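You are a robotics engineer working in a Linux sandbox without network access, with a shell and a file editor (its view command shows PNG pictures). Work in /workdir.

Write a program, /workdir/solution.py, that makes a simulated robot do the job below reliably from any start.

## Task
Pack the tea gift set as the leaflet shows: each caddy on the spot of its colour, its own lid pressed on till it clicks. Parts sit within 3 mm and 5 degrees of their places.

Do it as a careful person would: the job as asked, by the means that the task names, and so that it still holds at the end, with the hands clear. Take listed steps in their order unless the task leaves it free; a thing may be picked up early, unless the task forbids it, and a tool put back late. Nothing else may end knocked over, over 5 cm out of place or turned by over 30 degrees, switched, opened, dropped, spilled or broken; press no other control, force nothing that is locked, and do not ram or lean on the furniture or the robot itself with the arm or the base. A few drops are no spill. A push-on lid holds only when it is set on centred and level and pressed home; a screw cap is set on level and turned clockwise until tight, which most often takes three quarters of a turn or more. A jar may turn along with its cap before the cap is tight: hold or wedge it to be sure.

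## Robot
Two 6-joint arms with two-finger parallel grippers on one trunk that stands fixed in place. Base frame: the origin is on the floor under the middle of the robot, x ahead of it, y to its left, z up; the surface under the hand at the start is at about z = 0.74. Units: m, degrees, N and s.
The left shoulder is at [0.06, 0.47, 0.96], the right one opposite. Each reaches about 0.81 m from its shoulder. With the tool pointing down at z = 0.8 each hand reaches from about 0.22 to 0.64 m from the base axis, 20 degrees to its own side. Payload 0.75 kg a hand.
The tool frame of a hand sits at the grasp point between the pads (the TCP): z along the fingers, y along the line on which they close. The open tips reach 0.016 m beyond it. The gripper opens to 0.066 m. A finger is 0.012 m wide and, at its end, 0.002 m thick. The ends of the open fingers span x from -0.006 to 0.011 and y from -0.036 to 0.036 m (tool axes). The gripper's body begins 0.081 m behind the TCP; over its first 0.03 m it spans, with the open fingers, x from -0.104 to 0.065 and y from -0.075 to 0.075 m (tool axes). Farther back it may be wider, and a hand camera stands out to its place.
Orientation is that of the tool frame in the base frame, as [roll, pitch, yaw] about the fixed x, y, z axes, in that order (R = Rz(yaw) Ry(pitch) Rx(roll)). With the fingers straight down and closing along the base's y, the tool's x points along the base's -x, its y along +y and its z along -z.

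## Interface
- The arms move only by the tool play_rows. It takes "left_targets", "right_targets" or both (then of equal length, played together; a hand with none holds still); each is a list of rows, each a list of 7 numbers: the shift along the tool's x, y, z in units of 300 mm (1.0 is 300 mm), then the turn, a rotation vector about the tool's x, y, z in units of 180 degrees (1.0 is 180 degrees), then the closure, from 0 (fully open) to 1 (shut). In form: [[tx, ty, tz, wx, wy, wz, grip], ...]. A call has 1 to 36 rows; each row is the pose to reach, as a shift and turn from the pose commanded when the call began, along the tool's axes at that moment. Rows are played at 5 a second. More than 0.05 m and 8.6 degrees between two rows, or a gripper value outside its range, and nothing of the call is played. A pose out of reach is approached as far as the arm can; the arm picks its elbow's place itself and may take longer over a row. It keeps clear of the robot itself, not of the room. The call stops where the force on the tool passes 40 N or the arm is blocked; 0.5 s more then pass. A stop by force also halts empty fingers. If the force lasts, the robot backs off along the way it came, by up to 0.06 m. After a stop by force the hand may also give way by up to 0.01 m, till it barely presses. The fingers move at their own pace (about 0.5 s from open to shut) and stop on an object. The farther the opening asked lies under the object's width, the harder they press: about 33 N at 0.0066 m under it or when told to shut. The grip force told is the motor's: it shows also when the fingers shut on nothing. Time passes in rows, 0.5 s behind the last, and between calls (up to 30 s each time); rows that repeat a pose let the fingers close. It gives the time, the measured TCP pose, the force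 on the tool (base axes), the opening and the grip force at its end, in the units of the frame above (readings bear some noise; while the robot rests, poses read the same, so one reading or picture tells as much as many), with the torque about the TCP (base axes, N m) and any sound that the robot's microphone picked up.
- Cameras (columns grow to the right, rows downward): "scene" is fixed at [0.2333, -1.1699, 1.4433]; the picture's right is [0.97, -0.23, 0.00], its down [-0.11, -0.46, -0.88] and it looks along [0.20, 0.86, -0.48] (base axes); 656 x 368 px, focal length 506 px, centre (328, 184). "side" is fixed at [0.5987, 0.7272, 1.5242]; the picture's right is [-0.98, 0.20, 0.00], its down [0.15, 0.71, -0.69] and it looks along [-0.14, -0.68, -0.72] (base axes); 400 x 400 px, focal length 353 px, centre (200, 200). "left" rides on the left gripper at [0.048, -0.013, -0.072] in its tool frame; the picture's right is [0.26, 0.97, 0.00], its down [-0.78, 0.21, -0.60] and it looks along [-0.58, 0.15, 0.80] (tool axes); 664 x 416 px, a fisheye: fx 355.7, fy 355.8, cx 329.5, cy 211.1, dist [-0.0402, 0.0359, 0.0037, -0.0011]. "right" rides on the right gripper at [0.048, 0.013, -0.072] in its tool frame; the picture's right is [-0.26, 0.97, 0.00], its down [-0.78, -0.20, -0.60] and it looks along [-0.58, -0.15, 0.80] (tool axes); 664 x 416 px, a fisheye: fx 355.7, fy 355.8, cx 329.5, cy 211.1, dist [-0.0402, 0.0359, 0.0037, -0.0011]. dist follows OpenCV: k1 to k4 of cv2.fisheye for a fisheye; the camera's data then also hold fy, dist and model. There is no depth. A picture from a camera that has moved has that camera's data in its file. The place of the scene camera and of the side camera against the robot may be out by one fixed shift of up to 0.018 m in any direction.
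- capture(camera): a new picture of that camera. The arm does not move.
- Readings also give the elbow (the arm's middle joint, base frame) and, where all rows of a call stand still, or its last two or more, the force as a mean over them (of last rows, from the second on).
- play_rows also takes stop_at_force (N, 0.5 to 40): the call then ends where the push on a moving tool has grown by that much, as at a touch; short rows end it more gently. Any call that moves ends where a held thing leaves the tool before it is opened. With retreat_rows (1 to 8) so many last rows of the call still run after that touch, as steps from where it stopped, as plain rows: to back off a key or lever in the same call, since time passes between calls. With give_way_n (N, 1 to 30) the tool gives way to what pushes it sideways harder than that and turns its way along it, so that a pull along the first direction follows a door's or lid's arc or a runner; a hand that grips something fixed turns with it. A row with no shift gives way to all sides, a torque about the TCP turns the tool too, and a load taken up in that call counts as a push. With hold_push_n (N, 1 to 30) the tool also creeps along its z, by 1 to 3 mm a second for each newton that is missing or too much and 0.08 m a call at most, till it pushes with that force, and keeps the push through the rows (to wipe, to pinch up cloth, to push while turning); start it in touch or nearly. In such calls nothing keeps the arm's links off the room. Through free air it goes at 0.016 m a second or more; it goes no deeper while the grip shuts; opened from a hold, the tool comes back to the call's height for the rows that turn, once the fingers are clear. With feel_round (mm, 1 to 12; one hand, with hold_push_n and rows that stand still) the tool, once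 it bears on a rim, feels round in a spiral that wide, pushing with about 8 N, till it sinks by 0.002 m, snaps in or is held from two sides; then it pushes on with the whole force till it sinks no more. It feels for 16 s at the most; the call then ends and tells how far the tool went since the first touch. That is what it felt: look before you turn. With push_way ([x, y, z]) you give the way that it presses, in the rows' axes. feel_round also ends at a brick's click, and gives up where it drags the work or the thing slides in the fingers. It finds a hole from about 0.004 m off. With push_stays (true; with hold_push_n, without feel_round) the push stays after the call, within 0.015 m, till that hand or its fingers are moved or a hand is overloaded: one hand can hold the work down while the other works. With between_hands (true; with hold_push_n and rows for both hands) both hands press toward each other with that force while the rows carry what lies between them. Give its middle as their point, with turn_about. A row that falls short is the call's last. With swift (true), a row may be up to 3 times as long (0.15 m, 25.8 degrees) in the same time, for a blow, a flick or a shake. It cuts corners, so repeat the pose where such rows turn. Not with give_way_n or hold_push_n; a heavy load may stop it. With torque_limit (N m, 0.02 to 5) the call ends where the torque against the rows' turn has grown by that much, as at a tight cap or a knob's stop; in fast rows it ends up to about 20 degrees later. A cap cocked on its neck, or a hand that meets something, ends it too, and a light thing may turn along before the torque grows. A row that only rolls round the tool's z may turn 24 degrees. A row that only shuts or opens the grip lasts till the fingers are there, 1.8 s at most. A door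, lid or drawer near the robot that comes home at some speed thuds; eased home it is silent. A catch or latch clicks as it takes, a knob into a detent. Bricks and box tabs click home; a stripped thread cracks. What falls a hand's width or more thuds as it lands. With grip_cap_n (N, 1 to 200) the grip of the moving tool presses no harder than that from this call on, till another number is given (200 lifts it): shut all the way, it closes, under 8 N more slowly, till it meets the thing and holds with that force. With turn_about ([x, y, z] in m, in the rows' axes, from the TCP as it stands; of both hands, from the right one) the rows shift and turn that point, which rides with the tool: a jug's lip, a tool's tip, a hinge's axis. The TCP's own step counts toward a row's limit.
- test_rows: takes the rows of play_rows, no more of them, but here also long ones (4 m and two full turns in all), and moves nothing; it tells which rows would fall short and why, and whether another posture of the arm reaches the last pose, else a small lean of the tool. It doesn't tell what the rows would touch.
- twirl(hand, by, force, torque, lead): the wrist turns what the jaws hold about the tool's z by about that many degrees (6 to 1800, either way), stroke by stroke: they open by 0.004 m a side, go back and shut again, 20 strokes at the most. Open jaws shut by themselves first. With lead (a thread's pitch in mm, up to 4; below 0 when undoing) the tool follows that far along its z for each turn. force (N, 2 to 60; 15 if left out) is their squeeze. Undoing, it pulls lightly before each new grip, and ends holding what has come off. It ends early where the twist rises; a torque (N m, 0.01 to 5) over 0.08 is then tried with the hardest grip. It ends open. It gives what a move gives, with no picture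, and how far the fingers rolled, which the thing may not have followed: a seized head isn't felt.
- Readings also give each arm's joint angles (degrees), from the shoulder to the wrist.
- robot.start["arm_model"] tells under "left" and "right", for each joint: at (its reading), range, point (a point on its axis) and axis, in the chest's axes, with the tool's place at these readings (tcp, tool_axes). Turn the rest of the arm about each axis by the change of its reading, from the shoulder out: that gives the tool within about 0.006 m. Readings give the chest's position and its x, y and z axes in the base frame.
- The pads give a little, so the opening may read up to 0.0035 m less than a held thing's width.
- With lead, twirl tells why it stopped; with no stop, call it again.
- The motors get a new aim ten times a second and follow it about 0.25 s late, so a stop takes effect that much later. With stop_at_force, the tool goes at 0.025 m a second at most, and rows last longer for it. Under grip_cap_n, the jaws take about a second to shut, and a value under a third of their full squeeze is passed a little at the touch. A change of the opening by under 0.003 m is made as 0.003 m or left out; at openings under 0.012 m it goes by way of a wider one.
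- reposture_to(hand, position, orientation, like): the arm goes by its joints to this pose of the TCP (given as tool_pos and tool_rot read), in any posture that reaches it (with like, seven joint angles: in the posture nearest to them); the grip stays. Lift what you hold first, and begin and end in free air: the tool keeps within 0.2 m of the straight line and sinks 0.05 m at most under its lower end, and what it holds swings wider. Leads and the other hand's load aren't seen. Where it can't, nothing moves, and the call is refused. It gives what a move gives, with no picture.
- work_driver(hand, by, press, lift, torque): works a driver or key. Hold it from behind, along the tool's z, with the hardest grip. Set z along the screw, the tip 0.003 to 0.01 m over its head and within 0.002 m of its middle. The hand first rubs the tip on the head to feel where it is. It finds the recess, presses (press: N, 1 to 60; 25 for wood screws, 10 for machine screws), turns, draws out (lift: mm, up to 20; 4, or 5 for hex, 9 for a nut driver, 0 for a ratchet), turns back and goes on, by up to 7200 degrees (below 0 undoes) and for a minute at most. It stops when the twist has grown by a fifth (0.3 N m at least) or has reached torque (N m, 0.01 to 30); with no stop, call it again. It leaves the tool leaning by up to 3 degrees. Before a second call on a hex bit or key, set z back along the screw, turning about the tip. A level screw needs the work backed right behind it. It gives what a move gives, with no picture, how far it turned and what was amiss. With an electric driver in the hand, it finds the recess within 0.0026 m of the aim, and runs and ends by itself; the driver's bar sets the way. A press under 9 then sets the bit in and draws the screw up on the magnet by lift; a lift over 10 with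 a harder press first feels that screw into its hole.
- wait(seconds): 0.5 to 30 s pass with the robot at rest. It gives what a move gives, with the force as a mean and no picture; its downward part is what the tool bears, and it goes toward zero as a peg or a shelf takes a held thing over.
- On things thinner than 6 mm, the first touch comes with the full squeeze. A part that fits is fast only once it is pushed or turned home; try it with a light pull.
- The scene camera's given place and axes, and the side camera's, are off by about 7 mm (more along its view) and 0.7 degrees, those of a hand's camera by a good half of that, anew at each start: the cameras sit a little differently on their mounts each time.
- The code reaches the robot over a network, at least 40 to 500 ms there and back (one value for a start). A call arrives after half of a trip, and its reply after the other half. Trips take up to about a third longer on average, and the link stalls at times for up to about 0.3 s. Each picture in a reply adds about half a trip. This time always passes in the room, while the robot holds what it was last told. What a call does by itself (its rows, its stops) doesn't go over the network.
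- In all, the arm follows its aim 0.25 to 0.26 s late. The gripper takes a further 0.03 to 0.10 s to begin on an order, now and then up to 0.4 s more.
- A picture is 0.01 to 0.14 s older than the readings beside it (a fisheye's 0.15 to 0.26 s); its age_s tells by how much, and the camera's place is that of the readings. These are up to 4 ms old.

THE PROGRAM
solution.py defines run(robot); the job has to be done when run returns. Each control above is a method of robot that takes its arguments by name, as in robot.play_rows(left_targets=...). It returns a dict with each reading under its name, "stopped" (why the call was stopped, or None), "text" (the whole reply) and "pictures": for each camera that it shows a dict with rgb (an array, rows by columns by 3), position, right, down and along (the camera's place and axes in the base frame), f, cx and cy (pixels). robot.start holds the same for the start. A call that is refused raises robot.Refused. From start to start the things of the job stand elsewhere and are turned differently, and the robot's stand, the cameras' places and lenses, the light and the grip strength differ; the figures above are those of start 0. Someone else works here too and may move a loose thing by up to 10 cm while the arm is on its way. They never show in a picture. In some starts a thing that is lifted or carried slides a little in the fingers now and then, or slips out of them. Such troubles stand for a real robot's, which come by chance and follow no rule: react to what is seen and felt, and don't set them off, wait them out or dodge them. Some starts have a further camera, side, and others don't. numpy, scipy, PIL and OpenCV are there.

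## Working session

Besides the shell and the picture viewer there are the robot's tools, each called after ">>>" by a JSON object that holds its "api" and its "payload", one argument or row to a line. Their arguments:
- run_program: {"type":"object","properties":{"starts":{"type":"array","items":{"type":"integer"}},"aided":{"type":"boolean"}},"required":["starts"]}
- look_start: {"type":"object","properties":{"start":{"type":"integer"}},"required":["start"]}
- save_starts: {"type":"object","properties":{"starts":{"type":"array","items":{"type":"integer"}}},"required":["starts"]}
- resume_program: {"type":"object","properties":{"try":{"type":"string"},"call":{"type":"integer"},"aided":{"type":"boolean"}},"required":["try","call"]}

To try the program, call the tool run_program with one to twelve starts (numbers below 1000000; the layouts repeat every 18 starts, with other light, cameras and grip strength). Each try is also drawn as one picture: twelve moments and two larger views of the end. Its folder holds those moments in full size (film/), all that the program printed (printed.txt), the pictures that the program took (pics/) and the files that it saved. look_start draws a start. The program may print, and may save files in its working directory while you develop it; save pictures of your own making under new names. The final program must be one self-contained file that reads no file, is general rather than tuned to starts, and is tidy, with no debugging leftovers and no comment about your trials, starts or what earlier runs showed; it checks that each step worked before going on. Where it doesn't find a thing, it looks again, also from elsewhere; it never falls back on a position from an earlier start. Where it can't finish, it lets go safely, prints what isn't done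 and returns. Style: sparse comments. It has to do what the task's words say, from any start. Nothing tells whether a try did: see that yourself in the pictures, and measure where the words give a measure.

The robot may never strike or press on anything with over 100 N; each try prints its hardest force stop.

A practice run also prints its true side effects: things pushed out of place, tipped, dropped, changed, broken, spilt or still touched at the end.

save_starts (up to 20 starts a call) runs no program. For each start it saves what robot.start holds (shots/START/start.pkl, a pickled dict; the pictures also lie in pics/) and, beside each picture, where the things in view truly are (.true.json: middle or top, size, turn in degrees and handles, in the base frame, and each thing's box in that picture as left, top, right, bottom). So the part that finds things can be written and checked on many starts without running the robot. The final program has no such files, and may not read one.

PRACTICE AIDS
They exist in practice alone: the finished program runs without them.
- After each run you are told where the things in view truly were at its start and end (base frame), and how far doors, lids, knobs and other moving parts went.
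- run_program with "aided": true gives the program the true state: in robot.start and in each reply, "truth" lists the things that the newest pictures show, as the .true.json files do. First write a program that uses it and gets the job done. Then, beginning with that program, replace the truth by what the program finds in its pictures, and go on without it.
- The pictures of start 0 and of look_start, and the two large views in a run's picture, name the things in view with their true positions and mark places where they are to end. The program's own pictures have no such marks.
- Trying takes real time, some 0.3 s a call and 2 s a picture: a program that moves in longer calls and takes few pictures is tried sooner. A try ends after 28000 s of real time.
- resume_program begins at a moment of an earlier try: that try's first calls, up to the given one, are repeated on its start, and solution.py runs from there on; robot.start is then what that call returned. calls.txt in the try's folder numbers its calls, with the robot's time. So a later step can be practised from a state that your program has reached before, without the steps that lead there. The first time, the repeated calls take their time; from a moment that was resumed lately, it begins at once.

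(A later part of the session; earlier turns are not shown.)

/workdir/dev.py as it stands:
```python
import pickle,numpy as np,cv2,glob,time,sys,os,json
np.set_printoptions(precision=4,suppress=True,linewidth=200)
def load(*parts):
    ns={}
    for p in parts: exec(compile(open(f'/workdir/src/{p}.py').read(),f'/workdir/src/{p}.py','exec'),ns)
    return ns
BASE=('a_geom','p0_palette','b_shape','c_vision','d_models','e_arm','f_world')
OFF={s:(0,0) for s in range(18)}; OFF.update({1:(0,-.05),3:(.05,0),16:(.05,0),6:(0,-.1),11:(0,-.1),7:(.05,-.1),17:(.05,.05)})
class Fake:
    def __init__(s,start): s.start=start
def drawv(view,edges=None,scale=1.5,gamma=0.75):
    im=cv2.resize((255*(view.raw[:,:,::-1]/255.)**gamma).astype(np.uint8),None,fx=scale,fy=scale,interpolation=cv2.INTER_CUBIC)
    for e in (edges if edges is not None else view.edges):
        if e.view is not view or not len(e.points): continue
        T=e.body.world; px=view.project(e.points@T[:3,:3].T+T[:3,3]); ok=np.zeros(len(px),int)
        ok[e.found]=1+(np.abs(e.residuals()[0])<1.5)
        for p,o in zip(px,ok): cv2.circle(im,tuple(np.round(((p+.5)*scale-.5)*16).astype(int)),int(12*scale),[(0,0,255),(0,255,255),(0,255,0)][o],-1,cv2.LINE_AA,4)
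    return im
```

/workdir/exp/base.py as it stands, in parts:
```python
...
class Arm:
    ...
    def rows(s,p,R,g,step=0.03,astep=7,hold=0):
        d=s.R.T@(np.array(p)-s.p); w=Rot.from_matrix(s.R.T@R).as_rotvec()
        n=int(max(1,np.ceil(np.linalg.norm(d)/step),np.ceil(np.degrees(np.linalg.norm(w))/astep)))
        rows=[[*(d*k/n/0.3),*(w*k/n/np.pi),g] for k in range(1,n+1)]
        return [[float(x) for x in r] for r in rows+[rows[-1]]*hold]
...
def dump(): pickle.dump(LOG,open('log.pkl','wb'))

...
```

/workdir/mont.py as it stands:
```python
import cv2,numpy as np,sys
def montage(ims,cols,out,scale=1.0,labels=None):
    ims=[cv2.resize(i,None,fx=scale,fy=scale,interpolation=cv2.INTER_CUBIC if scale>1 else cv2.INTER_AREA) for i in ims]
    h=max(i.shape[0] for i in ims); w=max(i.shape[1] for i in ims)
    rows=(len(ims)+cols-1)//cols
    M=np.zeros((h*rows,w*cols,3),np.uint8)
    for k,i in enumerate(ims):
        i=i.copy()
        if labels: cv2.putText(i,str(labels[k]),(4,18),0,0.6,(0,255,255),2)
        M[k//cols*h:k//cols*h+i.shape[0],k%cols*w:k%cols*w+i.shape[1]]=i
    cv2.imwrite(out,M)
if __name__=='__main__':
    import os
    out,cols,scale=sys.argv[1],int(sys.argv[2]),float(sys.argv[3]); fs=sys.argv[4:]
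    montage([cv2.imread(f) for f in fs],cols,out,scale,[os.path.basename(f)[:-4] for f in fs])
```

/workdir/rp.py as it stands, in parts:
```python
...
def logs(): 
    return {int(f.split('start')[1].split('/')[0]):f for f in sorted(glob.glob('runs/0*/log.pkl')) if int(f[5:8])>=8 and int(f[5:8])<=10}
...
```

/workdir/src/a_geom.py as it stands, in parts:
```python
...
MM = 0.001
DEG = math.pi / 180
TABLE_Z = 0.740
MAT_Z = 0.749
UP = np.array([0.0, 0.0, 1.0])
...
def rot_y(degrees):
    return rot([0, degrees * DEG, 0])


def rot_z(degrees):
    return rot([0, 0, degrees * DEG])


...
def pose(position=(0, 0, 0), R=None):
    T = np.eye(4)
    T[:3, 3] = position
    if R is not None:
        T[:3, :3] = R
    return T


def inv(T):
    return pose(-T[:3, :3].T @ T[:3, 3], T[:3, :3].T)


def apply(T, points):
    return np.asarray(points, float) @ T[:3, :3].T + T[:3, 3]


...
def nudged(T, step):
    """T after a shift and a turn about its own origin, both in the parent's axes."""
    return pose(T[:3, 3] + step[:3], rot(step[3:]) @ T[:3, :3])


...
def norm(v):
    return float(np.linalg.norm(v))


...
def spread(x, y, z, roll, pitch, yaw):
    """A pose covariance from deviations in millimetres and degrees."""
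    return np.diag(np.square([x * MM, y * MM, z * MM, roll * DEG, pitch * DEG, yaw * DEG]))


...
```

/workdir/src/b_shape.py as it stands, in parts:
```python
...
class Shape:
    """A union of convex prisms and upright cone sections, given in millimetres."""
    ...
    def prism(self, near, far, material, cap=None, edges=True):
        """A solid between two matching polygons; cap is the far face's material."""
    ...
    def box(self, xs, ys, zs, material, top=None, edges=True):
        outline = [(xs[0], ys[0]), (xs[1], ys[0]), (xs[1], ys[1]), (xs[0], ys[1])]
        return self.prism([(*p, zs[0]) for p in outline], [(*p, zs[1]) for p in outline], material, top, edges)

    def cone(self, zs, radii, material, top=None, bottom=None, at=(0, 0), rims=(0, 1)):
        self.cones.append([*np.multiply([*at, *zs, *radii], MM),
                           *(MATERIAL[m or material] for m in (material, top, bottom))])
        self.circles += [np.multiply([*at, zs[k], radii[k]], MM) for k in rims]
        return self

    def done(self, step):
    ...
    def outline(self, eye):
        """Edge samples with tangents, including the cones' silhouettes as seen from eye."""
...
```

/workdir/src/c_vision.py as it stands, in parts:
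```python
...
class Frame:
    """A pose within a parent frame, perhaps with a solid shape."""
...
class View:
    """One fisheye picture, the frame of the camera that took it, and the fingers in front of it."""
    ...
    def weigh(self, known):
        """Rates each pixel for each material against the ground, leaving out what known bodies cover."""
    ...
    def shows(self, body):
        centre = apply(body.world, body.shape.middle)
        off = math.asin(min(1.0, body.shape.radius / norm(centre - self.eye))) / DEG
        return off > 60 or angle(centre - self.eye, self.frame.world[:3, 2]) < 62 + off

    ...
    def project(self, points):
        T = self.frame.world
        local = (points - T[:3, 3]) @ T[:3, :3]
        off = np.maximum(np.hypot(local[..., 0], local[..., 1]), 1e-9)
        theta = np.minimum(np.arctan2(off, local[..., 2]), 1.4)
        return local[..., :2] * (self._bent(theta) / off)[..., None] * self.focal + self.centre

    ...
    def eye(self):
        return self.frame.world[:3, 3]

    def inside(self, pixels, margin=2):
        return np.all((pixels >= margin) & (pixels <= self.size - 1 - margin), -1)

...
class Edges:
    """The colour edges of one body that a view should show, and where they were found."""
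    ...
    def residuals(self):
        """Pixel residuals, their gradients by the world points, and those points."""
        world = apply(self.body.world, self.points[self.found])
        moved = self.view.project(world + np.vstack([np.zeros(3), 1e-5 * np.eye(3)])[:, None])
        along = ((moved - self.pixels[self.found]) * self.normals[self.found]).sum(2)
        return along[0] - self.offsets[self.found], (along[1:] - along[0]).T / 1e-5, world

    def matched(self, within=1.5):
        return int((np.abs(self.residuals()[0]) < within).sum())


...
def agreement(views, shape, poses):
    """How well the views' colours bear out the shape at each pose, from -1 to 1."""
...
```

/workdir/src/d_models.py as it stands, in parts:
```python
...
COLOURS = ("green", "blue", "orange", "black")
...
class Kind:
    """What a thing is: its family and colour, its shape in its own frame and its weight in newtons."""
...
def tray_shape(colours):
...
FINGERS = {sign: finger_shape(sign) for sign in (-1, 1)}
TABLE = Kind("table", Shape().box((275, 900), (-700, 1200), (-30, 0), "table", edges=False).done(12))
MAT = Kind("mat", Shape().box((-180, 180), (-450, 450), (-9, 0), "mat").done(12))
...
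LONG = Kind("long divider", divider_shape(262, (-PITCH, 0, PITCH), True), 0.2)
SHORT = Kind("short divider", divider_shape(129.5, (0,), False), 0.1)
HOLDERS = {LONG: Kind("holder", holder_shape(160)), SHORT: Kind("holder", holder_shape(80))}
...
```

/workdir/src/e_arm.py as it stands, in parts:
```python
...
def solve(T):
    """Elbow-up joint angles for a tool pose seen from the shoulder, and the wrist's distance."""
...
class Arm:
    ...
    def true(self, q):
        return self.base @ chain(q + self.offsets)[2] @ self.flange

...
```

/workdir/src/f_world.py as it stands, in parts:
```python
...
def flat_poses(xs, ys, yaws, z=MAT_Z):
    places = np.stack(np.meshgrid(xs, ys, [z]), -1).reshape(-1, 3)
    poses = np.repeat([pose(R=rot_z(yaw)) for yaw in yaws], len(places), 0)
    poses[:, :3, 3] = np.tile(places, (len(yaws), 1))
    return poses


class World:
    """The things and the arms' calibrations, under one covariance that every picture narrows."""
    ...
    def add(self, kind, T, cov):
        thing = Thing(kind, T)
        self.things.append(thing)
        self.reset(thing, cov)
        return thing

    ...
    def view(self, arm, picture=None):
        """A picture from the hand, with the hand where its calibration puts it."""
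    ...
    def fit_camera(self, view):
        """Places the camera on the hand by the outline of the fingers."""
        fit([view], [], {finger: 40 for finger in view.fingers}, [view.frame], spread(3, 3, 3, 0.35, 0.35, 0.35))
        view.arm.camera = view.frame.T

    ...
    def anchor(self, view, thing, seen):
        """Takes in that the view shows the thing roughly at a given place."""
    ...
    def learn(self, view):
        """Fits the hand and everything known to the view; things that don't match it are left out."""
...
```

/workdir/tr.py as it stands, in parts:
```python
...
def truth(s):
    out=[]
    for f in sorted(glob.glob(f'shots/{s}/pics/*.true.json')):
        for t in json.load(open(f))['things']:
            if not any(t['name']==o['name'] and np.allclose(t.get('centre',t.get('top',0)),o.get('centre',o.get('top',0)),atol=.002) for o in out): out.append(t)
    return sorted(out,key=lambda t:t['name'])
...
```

View /workdir/v/a.png

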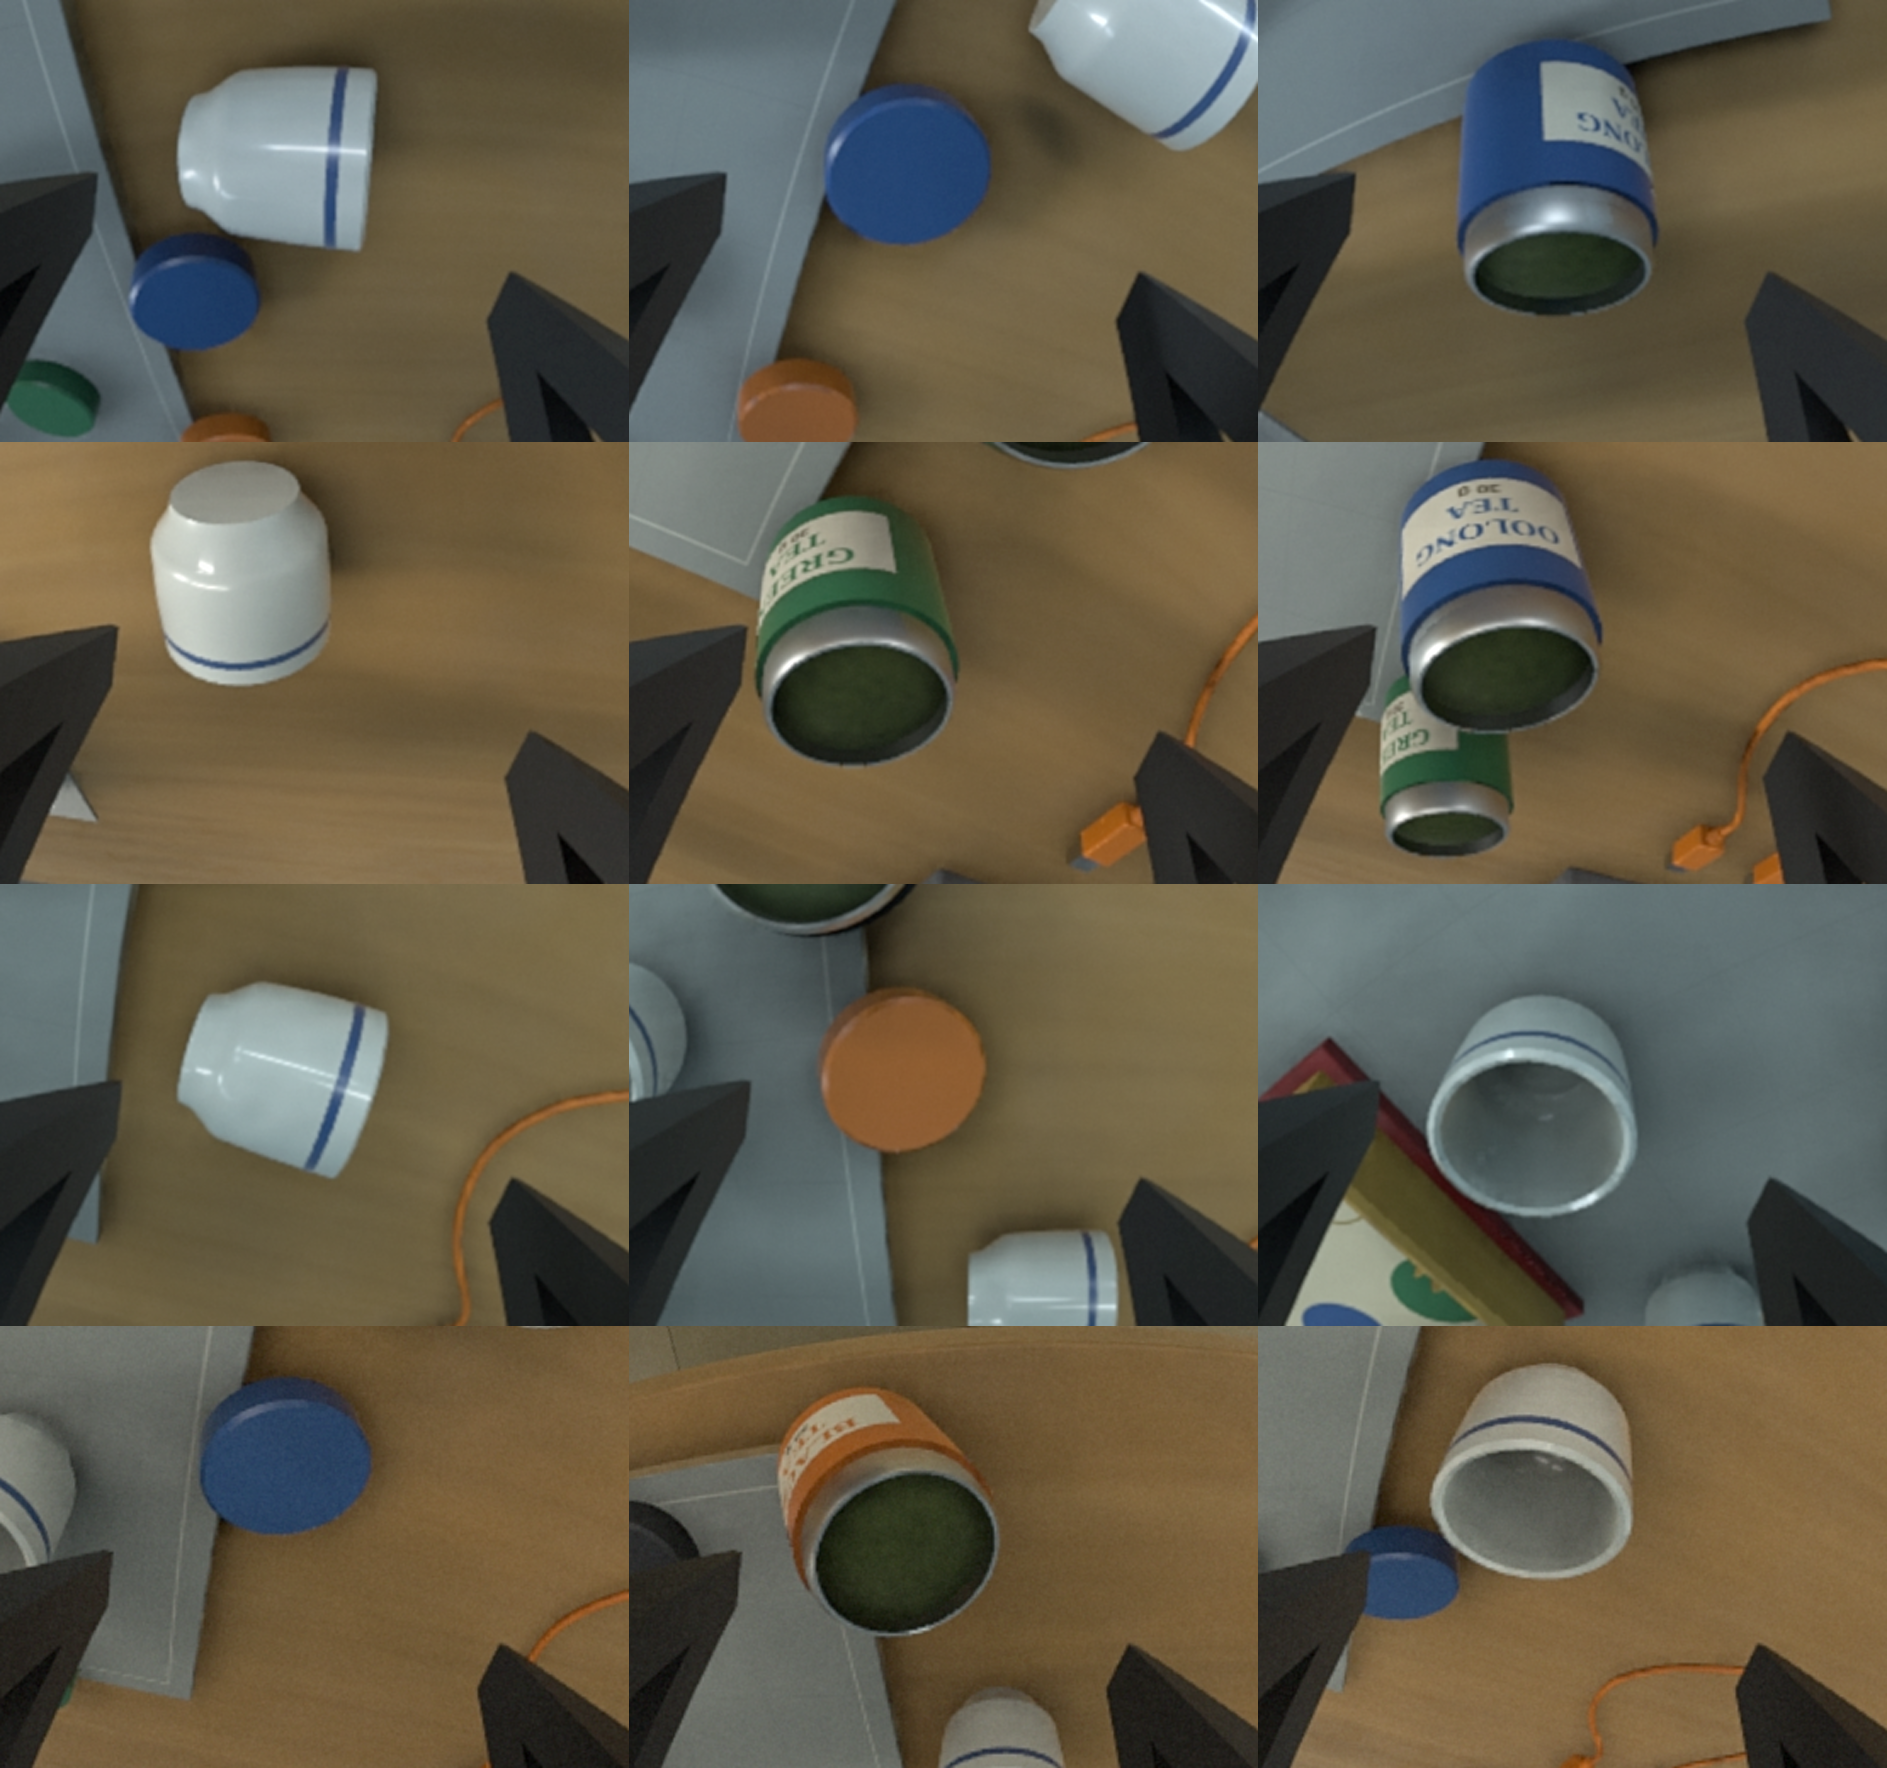

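```bash
cd /workdir && python - <<'E'
import pickle
start,LOG=pickle.load(open('runs/009_start27/log.pkl','rb'))
print(start.keys())
T={}
for L in LOG:
    for t in L['truth'] or []: T[(t['name'],tuple(t['centre']))]=t
for t in start['truth']: T[(t['name'],tuple(t['centre']))]=t
for t in T.values(): print({k:v for k,v in t.items() if k!='box'})
E
python mont.py v/a.png 3 0.9 $(ls runs/009_start2[0,3,7]/pics/07[3,6,8]_right.png) 2>&1 | tail -1; ls runs/009_start20/pics | tr '\n' ' '
```

```text
dict_keys(['stopped', 'text', 'time', 'left_tool_pos', 'left_tool_rot', 'left_ft_force', 'left_moment', 'left_width', 'left_finger_force', 'left_joint angles', 'left_elbow', 'right_tool_pos', 'right_tool_rot', 'right_ft_force', 'right_moment', 'right_width', 'right_finger_force', 'right_joint angles', 'right_elbow', 'chest position', 'chest axes', 'truth', 'pictures', 'arm_model'])
{'name': 'long divider', 'centre': [0.485, -0.22, 0.765], 'size': [0.263, 0.003, 0.032], 'yaw': 0.0, 'tilt': 0, 'foot_top_z': [0.749, 0.781]}
{'name': 'short divider', 'centre': [0.33, -0.02, 0.765], 'size': [0.13, 0.003, 0.032], 'yaw': -90.0, 'tilt': 0, 'foot_top_z': [0.749, 0.781]}
{'name': 'short divider', 'centre': [0.37, -0.02, 0.765], 'size': [0.13, 0.003, 0.032], 'yaw': -90.0, 'tilt': 0, 'foot_top_z': [0.749, 0.781]}
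{'name': 'short divider', 'centre': [0.41, -0.02, 0.765], 'size': [0.13, 0.003, 0.032], 'yaw': -90.0, 'tilt': 0, 'foot_top_z': [0.749, 0.781]}
{'name': 'green tea caddy', 'centre': [0.593, 0.291, 0.778], 'size': [0.048, 0.048, 0.058], 'yaw': 87.0, 'tilt': 0, 'foot_top_z': [0.749, 0.807]}
{'name': 'tea cup', 'centre': [0.631, 0.169, 0.773], 'size': [0.05, 0.05, 0.047], 'yaw': -163.0, 'tilt': 0, 'foot_top_z': [0.749, 0.796]}
{'name': 'blue tea caddy', 'centre': [0.516, 0.316, 0.778], 'size': [0.048, 0.048, 0.058], 'yaw': -173.0, 'tilt': 0, 'foot_top_z': [0.749, 0.807]}
{'name': 'tea cup', 'centre': [0.553, 0.483, 0.763], 'size': [0.05, 0.05, 0.047], 'yaw': 3.0, 'tilt': 87, 'foot_top_z': [0.726, 0.799]}
{'name': 'orange tea caddy', 'centre': [0.366, 0.12, 0.778], 'size': [0.048, 0.048, 0.058], 'yaw': 5.0, 'tilt': 0, 'foot_top_z': [0.749, 0.807]}
{'name': 'tea cup', 'centre': [0.507, 0.175, 0.773], 'size': [0.05, 0.05, 0.047], 'yaw': 66.0, 'tilt': 0, 'foot_top_z': [0.749, 0.796]}
{'name': 'black tea caddy', 'centre': [0.399, 0.428, 0.778], 'size': [0.048, 0.048, 0.058], 'yaw': 6.0, 'tilt': 0, 'foot_top_z': [0.749, 0.807]}
{'name': 'tea cup', 'centre': [0.448, 0.356, 0.773], 'size': [0.05, 0.05, 0.047], 'yaw': 93.0, 'tilt': 0, 'foot_top_z': [0.749, 0.796]}
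{'name': 'case cover', 'centre': [0.524, -0.356, 0.803], 'size': [0.28, 0.148, 0.108], 'yaw': -20.0, 'tilt': 0, 'foot_top_z': [0.749, 0.857]}
{'name': 'green caddy lid', 'centre': [0.647, 0.381, 0.756], 'size': [0.048, 0.048, 0.014], 'yaw': -159.0, 'tilt': 0, 'foot_top_z': [0.749, 0.763]}
{'name': 'blue caddy lid', 'centre': [0.352, 0.289, 0.756], 'size': [0.048, 0.048, 0.014], 'yaw': 25.0, 'tilt': 0, 'foot_top_z': [0.749, 0.763]}
{'name': 'orange caddy lid', 'centre': [0.47, 0.439, 0.754], 'size': [0.048, 0.048, 0.014], 'yaw': -164.0, 'tilt': 17, 'foot_top_z': [0.738, 0.769]}
000_left.json 000_left.png 000_right.json 000_right.png 000_scene.json 000_scene.png 000_side.json 000_side.png 006_left.json 006_left.png 009_left.json 009_left.png 012_left.json 012_left.png 014_left.json 014_left.png 017_left.json 017_left.png 019_left.json 019_left.png 022_left.json 022_left.png 024_left.json 024_left.png 027_left.json 027_left.png 029_left.json 029_left.png 032_left.json 032_left.png 034_left.json 034_left.png 037_left.json 037_left.png 039_left.json 039_left.png 042_left.json 042_left.png 048_right.json 048_right.png 050_right.json 050_right.png 053_right.json 053_right.png 055_right.json 055_right.png 058_right.json 058_right.png 060_right.json 060_right.png 063_right.json 063_right.png 065_right.json 065_right.png 068_right.json 068_right.png 070_right.json 070_right.png 073_right.json 073_right.png 075_right.json 075_right.png 078_right.json 078_right.png 
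```

```bash
cd /workdir && cat > t13.py <<'E'
from rp import *
from mont import montage
ims=[]
for s in (20,23,27):
    start,LOG=pickle.load(open(logs()[s],'rb'))
    C=[L for L in LOG if L['tag']=='close' and L['side']=='right'][:3]
    C+=[L for L in LOG if L['tag']=='area' and L['side']=='right'][2:5:2][:3-len(C)+1]
    for L in C[:3]+C[-1:]:
        im=L['picture']['rgb'][:,:,::-1]
        ims.append((255*(im/255.)**0.7).astype(np.uint8))
montage(ims,3,'v/a.png',1.0)
E
python t13.py
```

```text
(no output)
```

View /workdir/v/a.png

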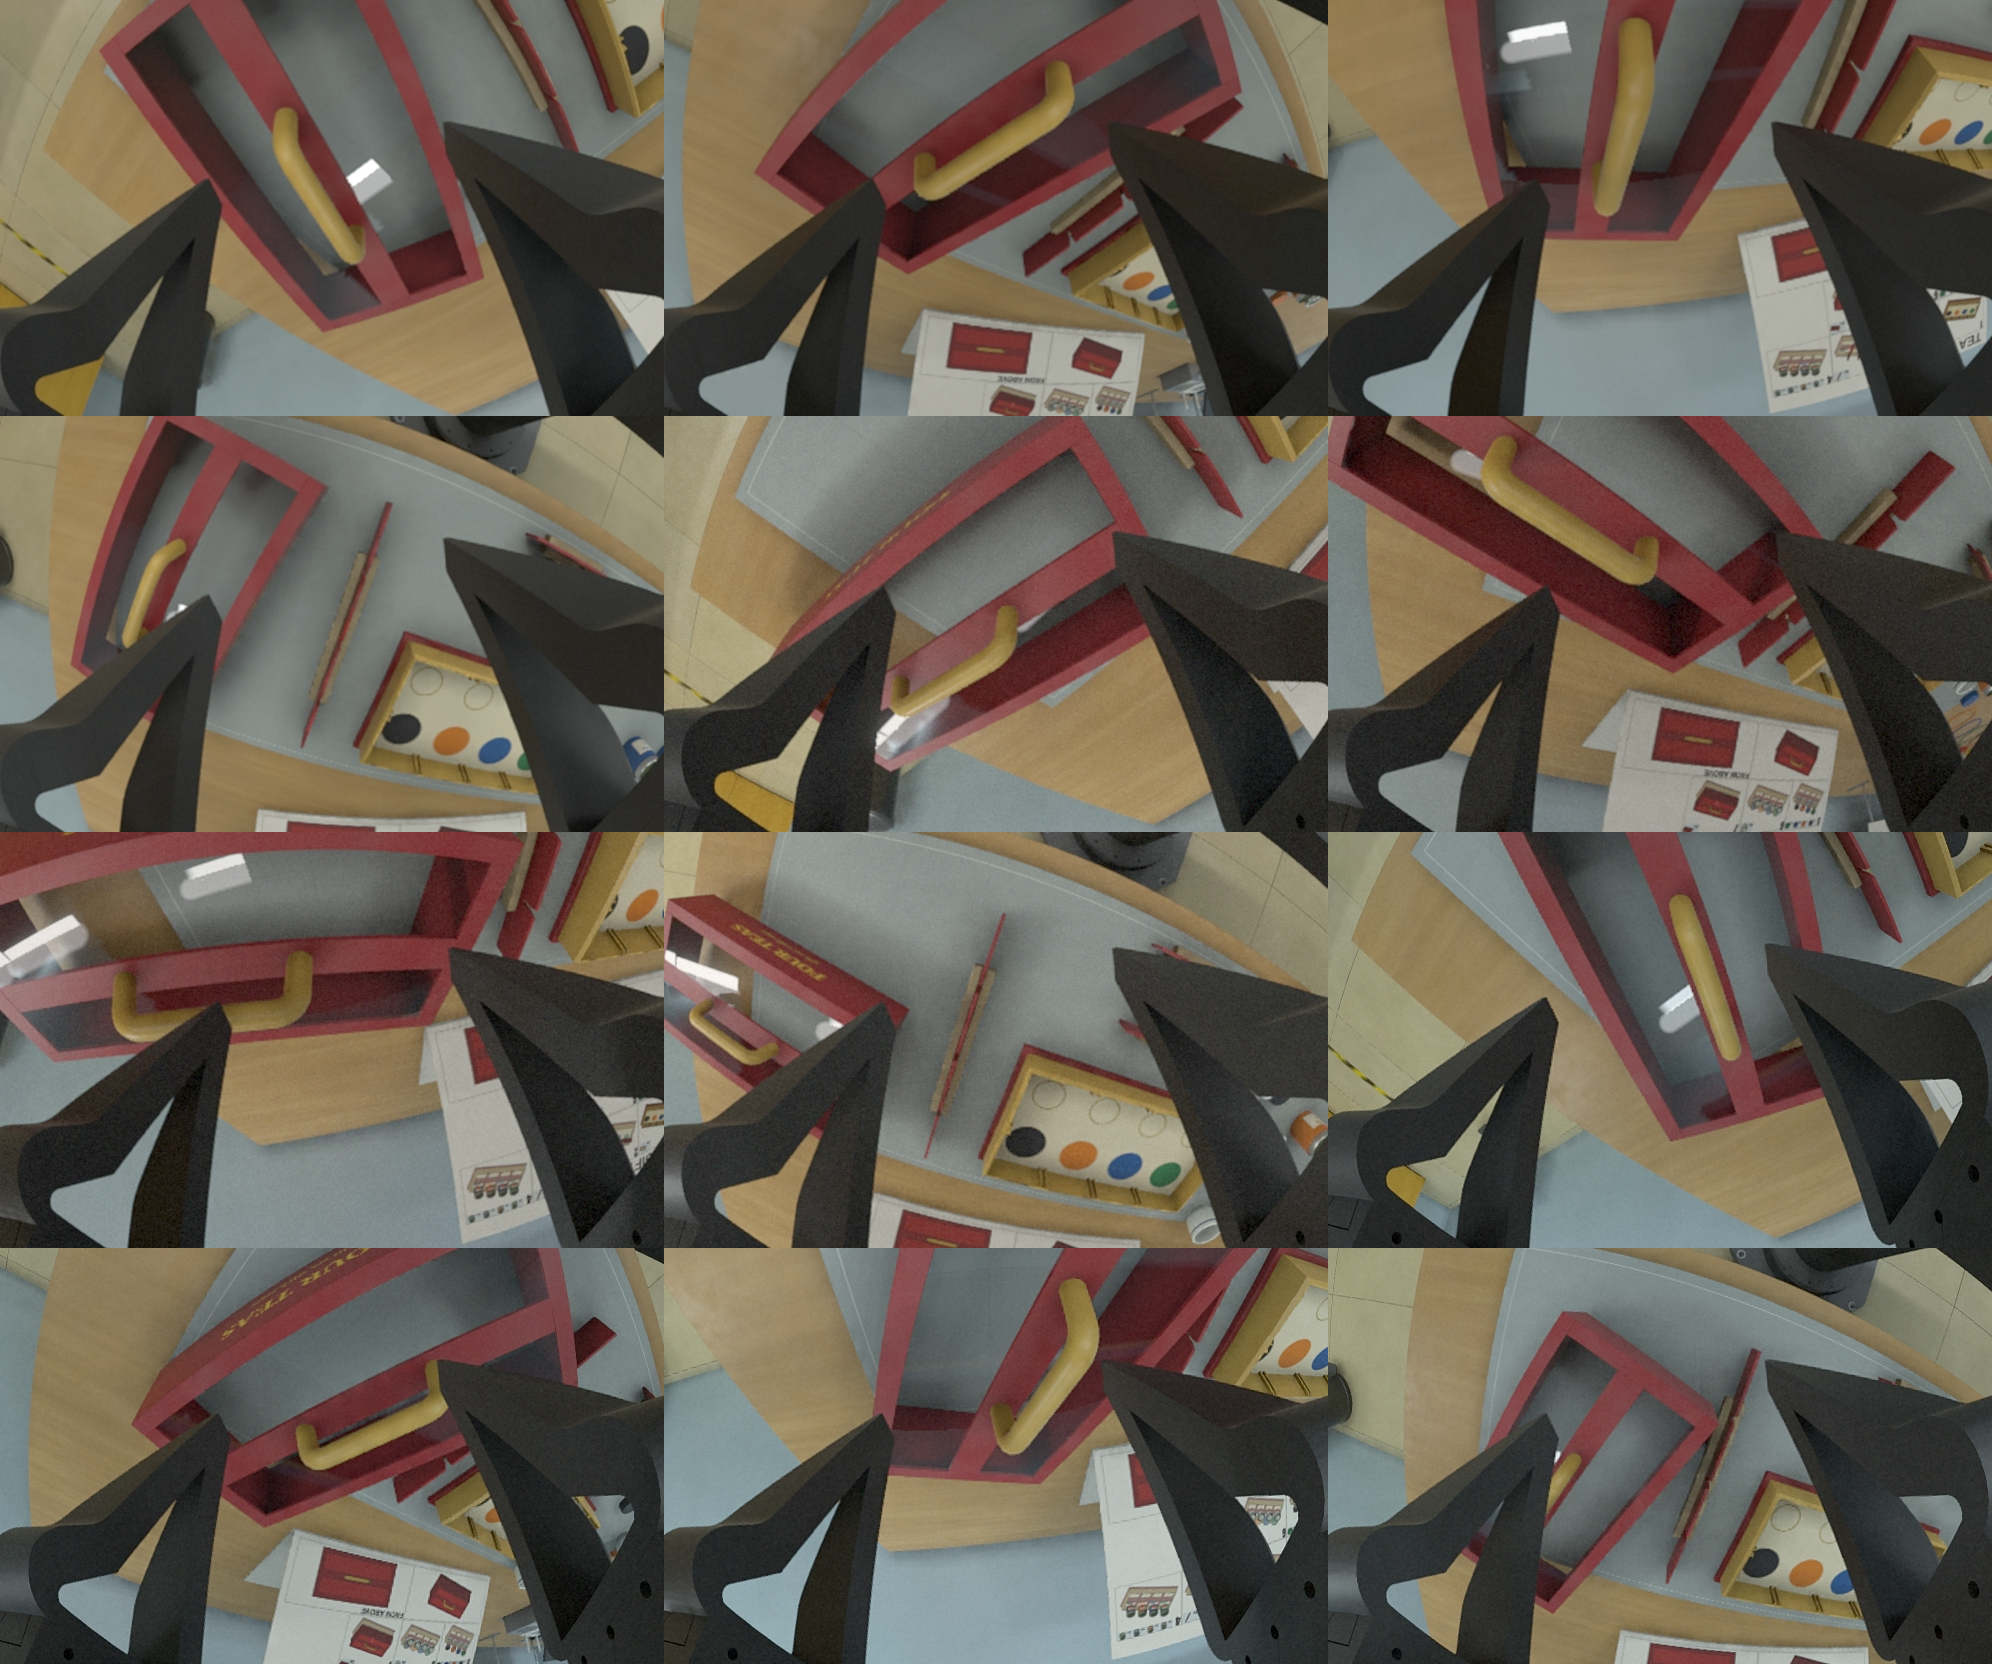

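```bash
cd /workdir && cat > mod.py <<'E'
# truth-anchored replay and parametric models
from rp import *
from scipy.spatial import cKDTree
def things_of(start,LOG):
    T={}
    for t in start['truth']: T[(t['name'],tuple(t['centre']))]=t
    for L in LOG:
        for t in L['truth'] or []: T[(t['name'],tuple(t['centre']))]=t
    return list(T.values())
def anchored(s):
    start,LOG=pickle.load(open(logs()[s],'rb'))
    w=World(Fake(start)); A={a.side:a for a in w.arms}; views=[]
    for arm in w.arms: w.fit_camera(w.view(arm,start['pictures'][arm.side]))
    o=np.array([*OFF[s%18],MAT_Z]); tight=spread(.05,.05,.01,.001,.001,.01)
    tray=w.add(Kind('tray',tray_shape(COLOURS)),pose(o+[.54,-.02,0]),tight); w.add(MAT,tray.T@pose([-.055,0,0]),spread(1,1,.01,.001,.001,.01))
    for k,T in [(LONG,pose(o+[.485,-.22,0]))]+[(SHORT,pose(o+[x,-.02,0],rot_z(-90))) for x in(.33,.37,.41)]:
        w.add(k,T,spread(.3,.3,.01,.01,.01,.1)); w.add(HOLDERS[k],T,tight)
    for L in LOG:
        arm=A[L['side']]; arm.width=L['width']; v=w.view(arm,L['picture']); v.tag=L['tag']
        if L['tag']=='first':
            v.weigh([])
            P=flat_poses(np.arange(.40,.75,.012),np.arange(-.3,.25,.012),(-6,0,6)); sc=agreement([v],tray.shape,P); T=P[sc.argmax()]
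            w.anchor(v,tray,T[:3,3])
        w.learn(v); views.append(v)
        if L['tag']=='first': print(s,arm.side,tray.matched,tray.expected,round(sc.max(),2),(T[:3,3]-tray.T[:3,3])[:2])
    for v in views: v.frame.parent.T=v.arm.true(v.q)
    return w,views,things_of(start,LOG)
if __name__=='__main__':
    D={}
    for s in logs():
        w,views,T=anchored(s)
        D[s]=dict(truth=T,known=[(t.kind.family,t.T) for t in w.things],views=[dict(raw=v.raw,pic=dict(f=v.focal[0],fy=v.focal[1],cx=v.centre[0]+.5,cy=v.centre[1]+.5,dist=v.dist),hand=v.frame.parent.T,cam=v.frame.T,gain=v.gain,tag=v.tag,side=v.arm.side) for v in views])
    pickle.dump(D,open('anch.pkl','wb'))
E
time python mod.py
```

```text
21 left 331 342 0.28 [0.002 0.008]
21 right 297 316 0.27 [ 0.002 -0.004]
18 left 354 356 0.21 [-0.008 -0.016]
18 right 370 387 0.22 [-0.008 -0.016]
19 left 372 383 0.21 [-0.008 -0.002]
19 right 396 427 0.22 [ 0.004 -0.014]
20 left 358 375 0.26 [-0.008  0.008]
20 right 370 385 0.22 [ 0.004 -0.004]
22 left 414 426 0.33 [ 0.004 -0.004]
22 right 335 356 0.26 [0.004 0.008]
23 left 356 359 0.24 [-0.008  0.032]
23 right 367 383 0.21 [ 0.004 -0.004]
24 left 284 288 0.2 [-0.008  0.   ]
24 right 427 441 0.23 [ 0.004 -0.012]
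25 left 291 300 0.28 [-0.01  0.  ]
25 right 398 404 0.25 [-0.01  -0.012]
26 left 391 396 0.23 [ 0.004 -0.028]
26 right 409 420 0.23 [ 0.004 -0.028]
27 left 411 413 0.27 [0.004 0.02 ]
27 right 354 368 0.27 [ 0.004 -0.016]
real	0m51.757s
user	1m31.086s
sys	0m1.197s
```

```bash
cd /workdir && cat > mod2.py <<'E'
from mod import *
from mont import montage
def caddy(g,c):
    s=Shape().cone((0,g.ch),(g.cr,g.cr),c).cone((g.ch,g.cn),(g.nr,g.nr),'tin',rims=(0,))
    s.cone((g.cn,g.ct),(g.nr,g.tr),'tin',rims=(1,))
    return s.cone((g.ct,g.ct+.05),(g.ir,g.ir),'tea',rims=(1,)).done(3)
def lid(g,c): return Shape().cone((0,g.lh),(g.lr,g.lr),c).cone((g.lh,g.lt),(g.lr,g.lq),c,rims=(1,)).done(3)
def cup(g):
    r=lambda z:g.u2+(g.u3-g.u2)*(z-g.z2)/(g.z3-g.z2)
    s=Shape().cone((0,g.z1),(g.u0,g.u1),'china').cone((g.z1,g.z2),(g.u1,g.u2),'china',rims=(1,))
    s.cone((g.z2,g.s0),(g.u2,r(g.s0)),'china',rims=(1,)).cone((g.s0,g.s1),(r(g.s0),r(g.s1)),'stripe',rims=(1,))
    s.cone((g.s1,g.z3),(r(g.s1),g.u3),'china',top='rim',rims=(1,))
    return s.cone((g.z3,g.z3+.05),(g.ui,g.ui),'bowl',rims=(1,)).done(3)
def cover(g):
    s=Shape(); X,Y,H=g.X,g.Y,g.H
    for k in(-1,1):
        s.box((-X,X),(k*Y,k*(Y-g.t)),(0,H-g.tt),'red').box((k*X,k*(X-g.t)),(-Y,Y),(0,H-g.tt),'red')
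        s.box((-X,X),(k*Y,k*g.wy),(H-g.tt,H),'red').box((k*X,k*g.wx),(-Y,Y),(H-g.tt,H),'red')
        s.box((-g.wx,g.wx),(k*g.wb,k*g.wy),(H-g.tt-.1,H-g.tt),'any',edges=False)
    s.box((-X,X),(-g.wb,g.wb),(H-g.tt,H),'red')
    a=(np.arange(8)+.5)*np.pi/4; u,v=g.hr*np.cos(a)/.975,g.hr*np.sin(a)/.975
    def ring(x,z,t): return np.column_stack([x+u*np.cos(t),v,z+u*np.sin(t)])
    c=g.hc; R=[ring(g.hx,H,0),ring(g.hx,g.hz-c,0),ring(g.hx-c*.293,g.hz-c*.293,np.pi/4),ring(g.hx-c,g.hz,np.pi/2)]
    R+=[r*[-1,1,1] for r in R[::-1]]
    for a,b in zip(R,R[1:]): s.prism(a,b,'gold')
    return s.done(6)
P0=dict(ch=46,cr=24,cn=55,nr=22.3,ct=58,tr=21.2,ir=20.4,lh=13,lr=24,lt=14,lq=23,z1=4,u0=16,u1=16,z2=12,u2=22.5,u3=25,z3=47,s0=37.5,s1=40,ui=22,
  X=140,Y=74,H=74,t=3,tt=3,wy=62,wx=128,wb=12,hr=6,hx=45,hz=102,hc=10)
def shapes(P):
    g=type('o',(),P); S={'cup':cup(g),'cover':cover(g)}
    for c in COLOURS: S[c+' caddy']=caddy(g,c); S[c+' lid']=lid(g,c)
    return S
KNOWN={'tray':tray_shape(COLOURS),'mat':MAT.shape,'long divider':LONG.shape,'short divider':SHORT.shape}
def setup(fn='anch.pkl'):
    D=pickle.load(open(fn,'rb')); out={}
    for s,d in D.items():
        known=[Frame(pose([0,0,TABLE_Z]),shape=TABLE.shape)]; last=None
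        for f,T in d['known']:
            known.append(Frame(T,shape=KNOWN.get(f) or HOLDERS[LONG if last=='long divider' else SHORT].shape)); last=f
        views=[]
        for v in d['views']:
            hand=Frame(v['hand']); fing=[Frame(pose([0,k*.033,0]),hand,FINGERS[k]) for k in(-1,1)]
            V=View(dict(v['pic'],rgb=v['raw']),Frame(v['cam'],hand),fing,v['gain']); V.tag=v['tag']; V.side=v['side']; views.append(V)
        th=[]
        for t in d['truth']:
            n=t['name'].split(); c=np.array(t['centre'])
            if 'divider' in n: continue
            key='cover' if 'cover' in n else 'cup' if 'cup' in n else n[0]+' lid' if 'lid' in n else n[0]+' caddy'
            f=Frame(pose([*c[:2],MAT_Z if c[2]-t['size'][2]/2>.745 else TABLE_Z],rot_z(t['yaw'] if key=='cover' else 0))); f.key=key; f.truth=t; f.tilt=t['tilt']; th.append(f)
        out[s]=dict(known=known,views=views,things=th)
    return out
def dress(W,S):
    for d in W.values():
        for f in d['things']: f.shape=S[f.key]
def near(d,f,dist=.36):
    c=apply(f.T,f.shape.middle)
    return [v for v in d['views'] if norm(c-v.eye)<dist and v.inside(v.project(c),10)]
def orient(d):
    for f in d['things']:
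        if f.tilt>1 and f.key!='cover':
            c=np.array(f.truth['centre']); h=f.truth['size'][2]/2*UP
            P=np.array([pose(c-R@h,R) for R in [rot_z(a)@rot_y(f.tilt) for a in range(0,360,10)]]); f.T=P[0]
            V=near(d,f); best=[]
            for T in P:
                f.T=T; best.append(sum(Edges(v,f,[f]+d['known'][:3],4).matched(2.5) for v in V[-3:]))
            f.T=P[np.argmax(best)]
def bundle(W,P,free,keys,reach,dist=.3):
    S=shapes(P); dress(W,S); h=.002; dS={n:shapes({**P,n:P[n]+h}) for n in free}; rows=[]; n=len(free)
    for s,d in W.items():
        scene=d['known']+d['things']
        for f in d['things']:
            if f.key.split()[-1] not in keys: continue
            R=[];JC=[];JP=[];JV=[]
            for v in near(d,f,dist):
                e=Edges(v,f,[b for b in scene if v.shows(b)],reach)
                if e.found.sum()<8: continue
                r,g,w=e.residuals(); eye=apply(inv(f.T),v.eye); pts=f.shape.outline(eye)[0]
                idx=cKDTree(pts).query(e.points[e.found])[1]; jp=np.zeros((len(r),n))
                for k,nm in enumerate(free):
                    p2=dS[nm][f.key].outline(eye)[0]
                    if len(p2)!=len(pts): continue
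                    dd=(apply(f.T,p2[idx])-w)/h; dd[np.linalg.norm(dd,axis=1)>.02]=0; jp[:,k]=(dd*g).sum(1)
                R.append(r);JP.append(jp);JC.append(np.hstack([g,np.cross(w-f.T[:3,3],g)]));JV.append(g)
            if R:
                from scipy.linalg import block_diag
                pr=np.r_[[1/(1*MM)**2]*2,1/(.1*MM)**2,[1/(.05*DEG)**2]*2,1/(1*DEG)**2] if f.tilt<=1 else np.r_[[1/(3*MM)**2]*3,[1/(5*DEG)**2]*3]
                rows.append((f,np.concatenate(R),np.hstack([np.vstack(JC),block_diag(*JV)]),np.vstack(JP),np.r_[pr,[1/(.12*MM)**2]*3*len(R)]))
    dp=np.zeros(n); dcs=[np.zeros(len(r[4])) for r in rows]
    for width in np.geomspace(reach/2,max(.5,reach/6),6):
        H=np.eye(n)*3; b=np.zeros(n); st=[]
        for (f,r,jc,jp,pr),dc in zip(rows,dcs):
            res=r+jc@dc+jp@dp; w=1/np.square(1+np.square(res/(2*width)))
            A=(jc.T*w)@jc+np.diag(pr); B=(jc.T*w)@jp; bc=-jc.T@(w*r)
            Ai=np.linalg.inv(A); H+=(jp.T*w)@jp-B.T@Ai@B; b+=-jp.T@(w*r)-B.T@Ai@bc; st.append((Ai,B,bc))
        dp=np.linalg.solve(H,b); dcs=[Ai@(bc-B@dp) for Ai,B,bc in st]
    allr=np.concatenate([r+jc@dc+jp@dp for (f,r,jc,jp,pr),dc in zip(rows,dcs)])
    for (f,*_),dc in zip(rows,dcs): f.T=nudged(f.T,dc[:6])
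    P={**P,**{k:P[k]+x for k,x in zip(free,dp)}}; sd=np.sqrt(np.diag(np.linalg.inv(H)))
    print('n',len(allr),'mad %.2f'%(1.48*np.median(abs(allr))),' '.join(f'{k}={P[k]:.2f}({s:.2f})' for k,s in zip(free,sd)),flush=True)
    return P
def show(W,items,out='v/a.png',cols=4,size=110,scale=2,reach=3):
    ims=[]
    for s,f,v in items:
        d=W[s]; e=Edges(v,f,d['known']+d['things'],reach); im=drawv(v,[e],scale)
        c=v.project(apply(f.T,f.shape.middle)); ims.append(cv2.getRectSubPix(im,(int(2*size*scale),)*2,tuple(map(float,c*scale))))
    montage(ims,cols,out)
def keep(W,P): pickle.dump((P,{s:[f.T for f in d['things']] for s,d in W.items()}),open('dims.pkl','wb'))
def resume():
    W=setup(); P,Ts=pickle.load(open('dims.pkl','rb'))
    for s,d in W.items():
        for f,T in zip(d['things'],Ts[s]): f.T=T
    P={**P0,**P}; dress(W,shapes(P)); return W,P
if __name__=='__main__':
    W=setup(); P=P0; dress(W,shapes(P))
    for d in W.values(): orient(d)
    for r in(6,4,3): P=bundle(W,P,'ch cr nr ct ir lr lt'.split(),('caddy','lid'),r)
    for r in(6,4,3): P=bundle(W,P,'z1 u0 u1 z2 u2 u3 z3 s0 s1 ui'.split(),('cup',),r)
    for r in(14,9,6,4,3): P=bundle(W,P,'X Y H wy wx wb hr hx hz hc'.split(),('cover',),r,.4)
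    keep(W,P)
E
export OMP_NUM_THREADS=1; time python mod2.py
```

```text
n 6391 mad 0.40 ch=47.45(0.06) cr=23.56(0.02) nr=21.96(0.03) ct=57.25(0.05) ir=19.84(0.03) lr=23.65(0.02) lt=13.77(0.06)
n 6807 mad 0.38 ch=47.53(0.06) cr=23.59(0.02) nr=22.02(0.03) ct=57.29(0.05) ir=19.87(0.02) lr=23.67(0.02) lt=13.80(0.08)
n 6670 mad 0.36 ch=47.51(0.06) cr=23.58(0.03) nr=22.01(0.03) ct=57.28(0.05) ir=19.85(0.02) lr=23.67(0.02) lt=13.79(0.08)
n 6767 mad 0.35 z1=3.42(0.39) u0=15.95(0.06) u1=16.38(0.31) z2=12.00(0.58) u2=22.94(0.03) u3=25.04(0.02) z3=46.66(0.04) s0=37.33(0.05) s1=40.20(0.05) ui=21.90(0.02)
n 6894 mad 0.29 z1=3.19(0.40) u0=15.96(0.06) u1=16.42(0.31) z2=12.72(0.11) u2=23.08(0.03) u3=25.04(0.02) z3=46.79(0.05) s0=37.44(0.06) s1=40.35(0.06) ui=21.88(0.02)
n 6865 mad 0.28 z1=3.04(0.40) u0=15.97(0.06) u1=16.57(0.31) z2=12.93(0.12) u2=23.12(0.04) u3=25.04(0.02) z3=46.82(0.05) s0=37.48(0.06) s1=40.38(0.06) ui=21.88(0.02)
n 12634 mad 0.66 X=139.66(0.04) Y=73.63(0.03) H=70.03(0.06) wy=61.57(0.02) wx=127.84(0.05) wb=11.88(0.01) hr=6.16(0.01) hx=43.73(0.04) hz=100.29(0.06) hc=13.88(0.14)
n 12823 mad 0.58 X=139.76(0.04) Y=73.69(0.03) H=69.83(0.06) wy=61.57(0.02) wx=127.93(0.05) wb=11.89(0.01) hr=6.23(0.01) hx=44.12(0.04) hz=100.40(0.06) hc=14.48(0.13)
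n 12644 mad 0.50 X=139.83(0.04) Y=73.72(0.03) H=69.73(0.06) wy=61.54(0.02) wx=127.97(0.05) wb=11.90(0.02) hr=6.24(0.02) hx=44.23(0.04) hz=100.39(0.06) hc=14.72(0.14)
n 12578 mad 0.43 X=139.91(0.05) Y=73.78(0.03) H=69.57(0.06) wy=61.47(0.02) wx=127.98(0.06) wb=11.91(0.02) hr=6.23(0.02) hx=44.30(0.05) hz=100.36(0.06) hc=14.76(0.16)
n 12514 mad 0.38 X=139.95(0.05) Y=73.82(0.03) H=69.45(0.06) wy=61.42(0.02) wx=127.94(0.06) wb=11.91(0.02) hr=6.23(0.02) hx=44.37(0.05) hz=100.32(0.06) hc=14.94(0.17)
real	0m26.278s
user	0m23.562s
sys	0m2.689s
```

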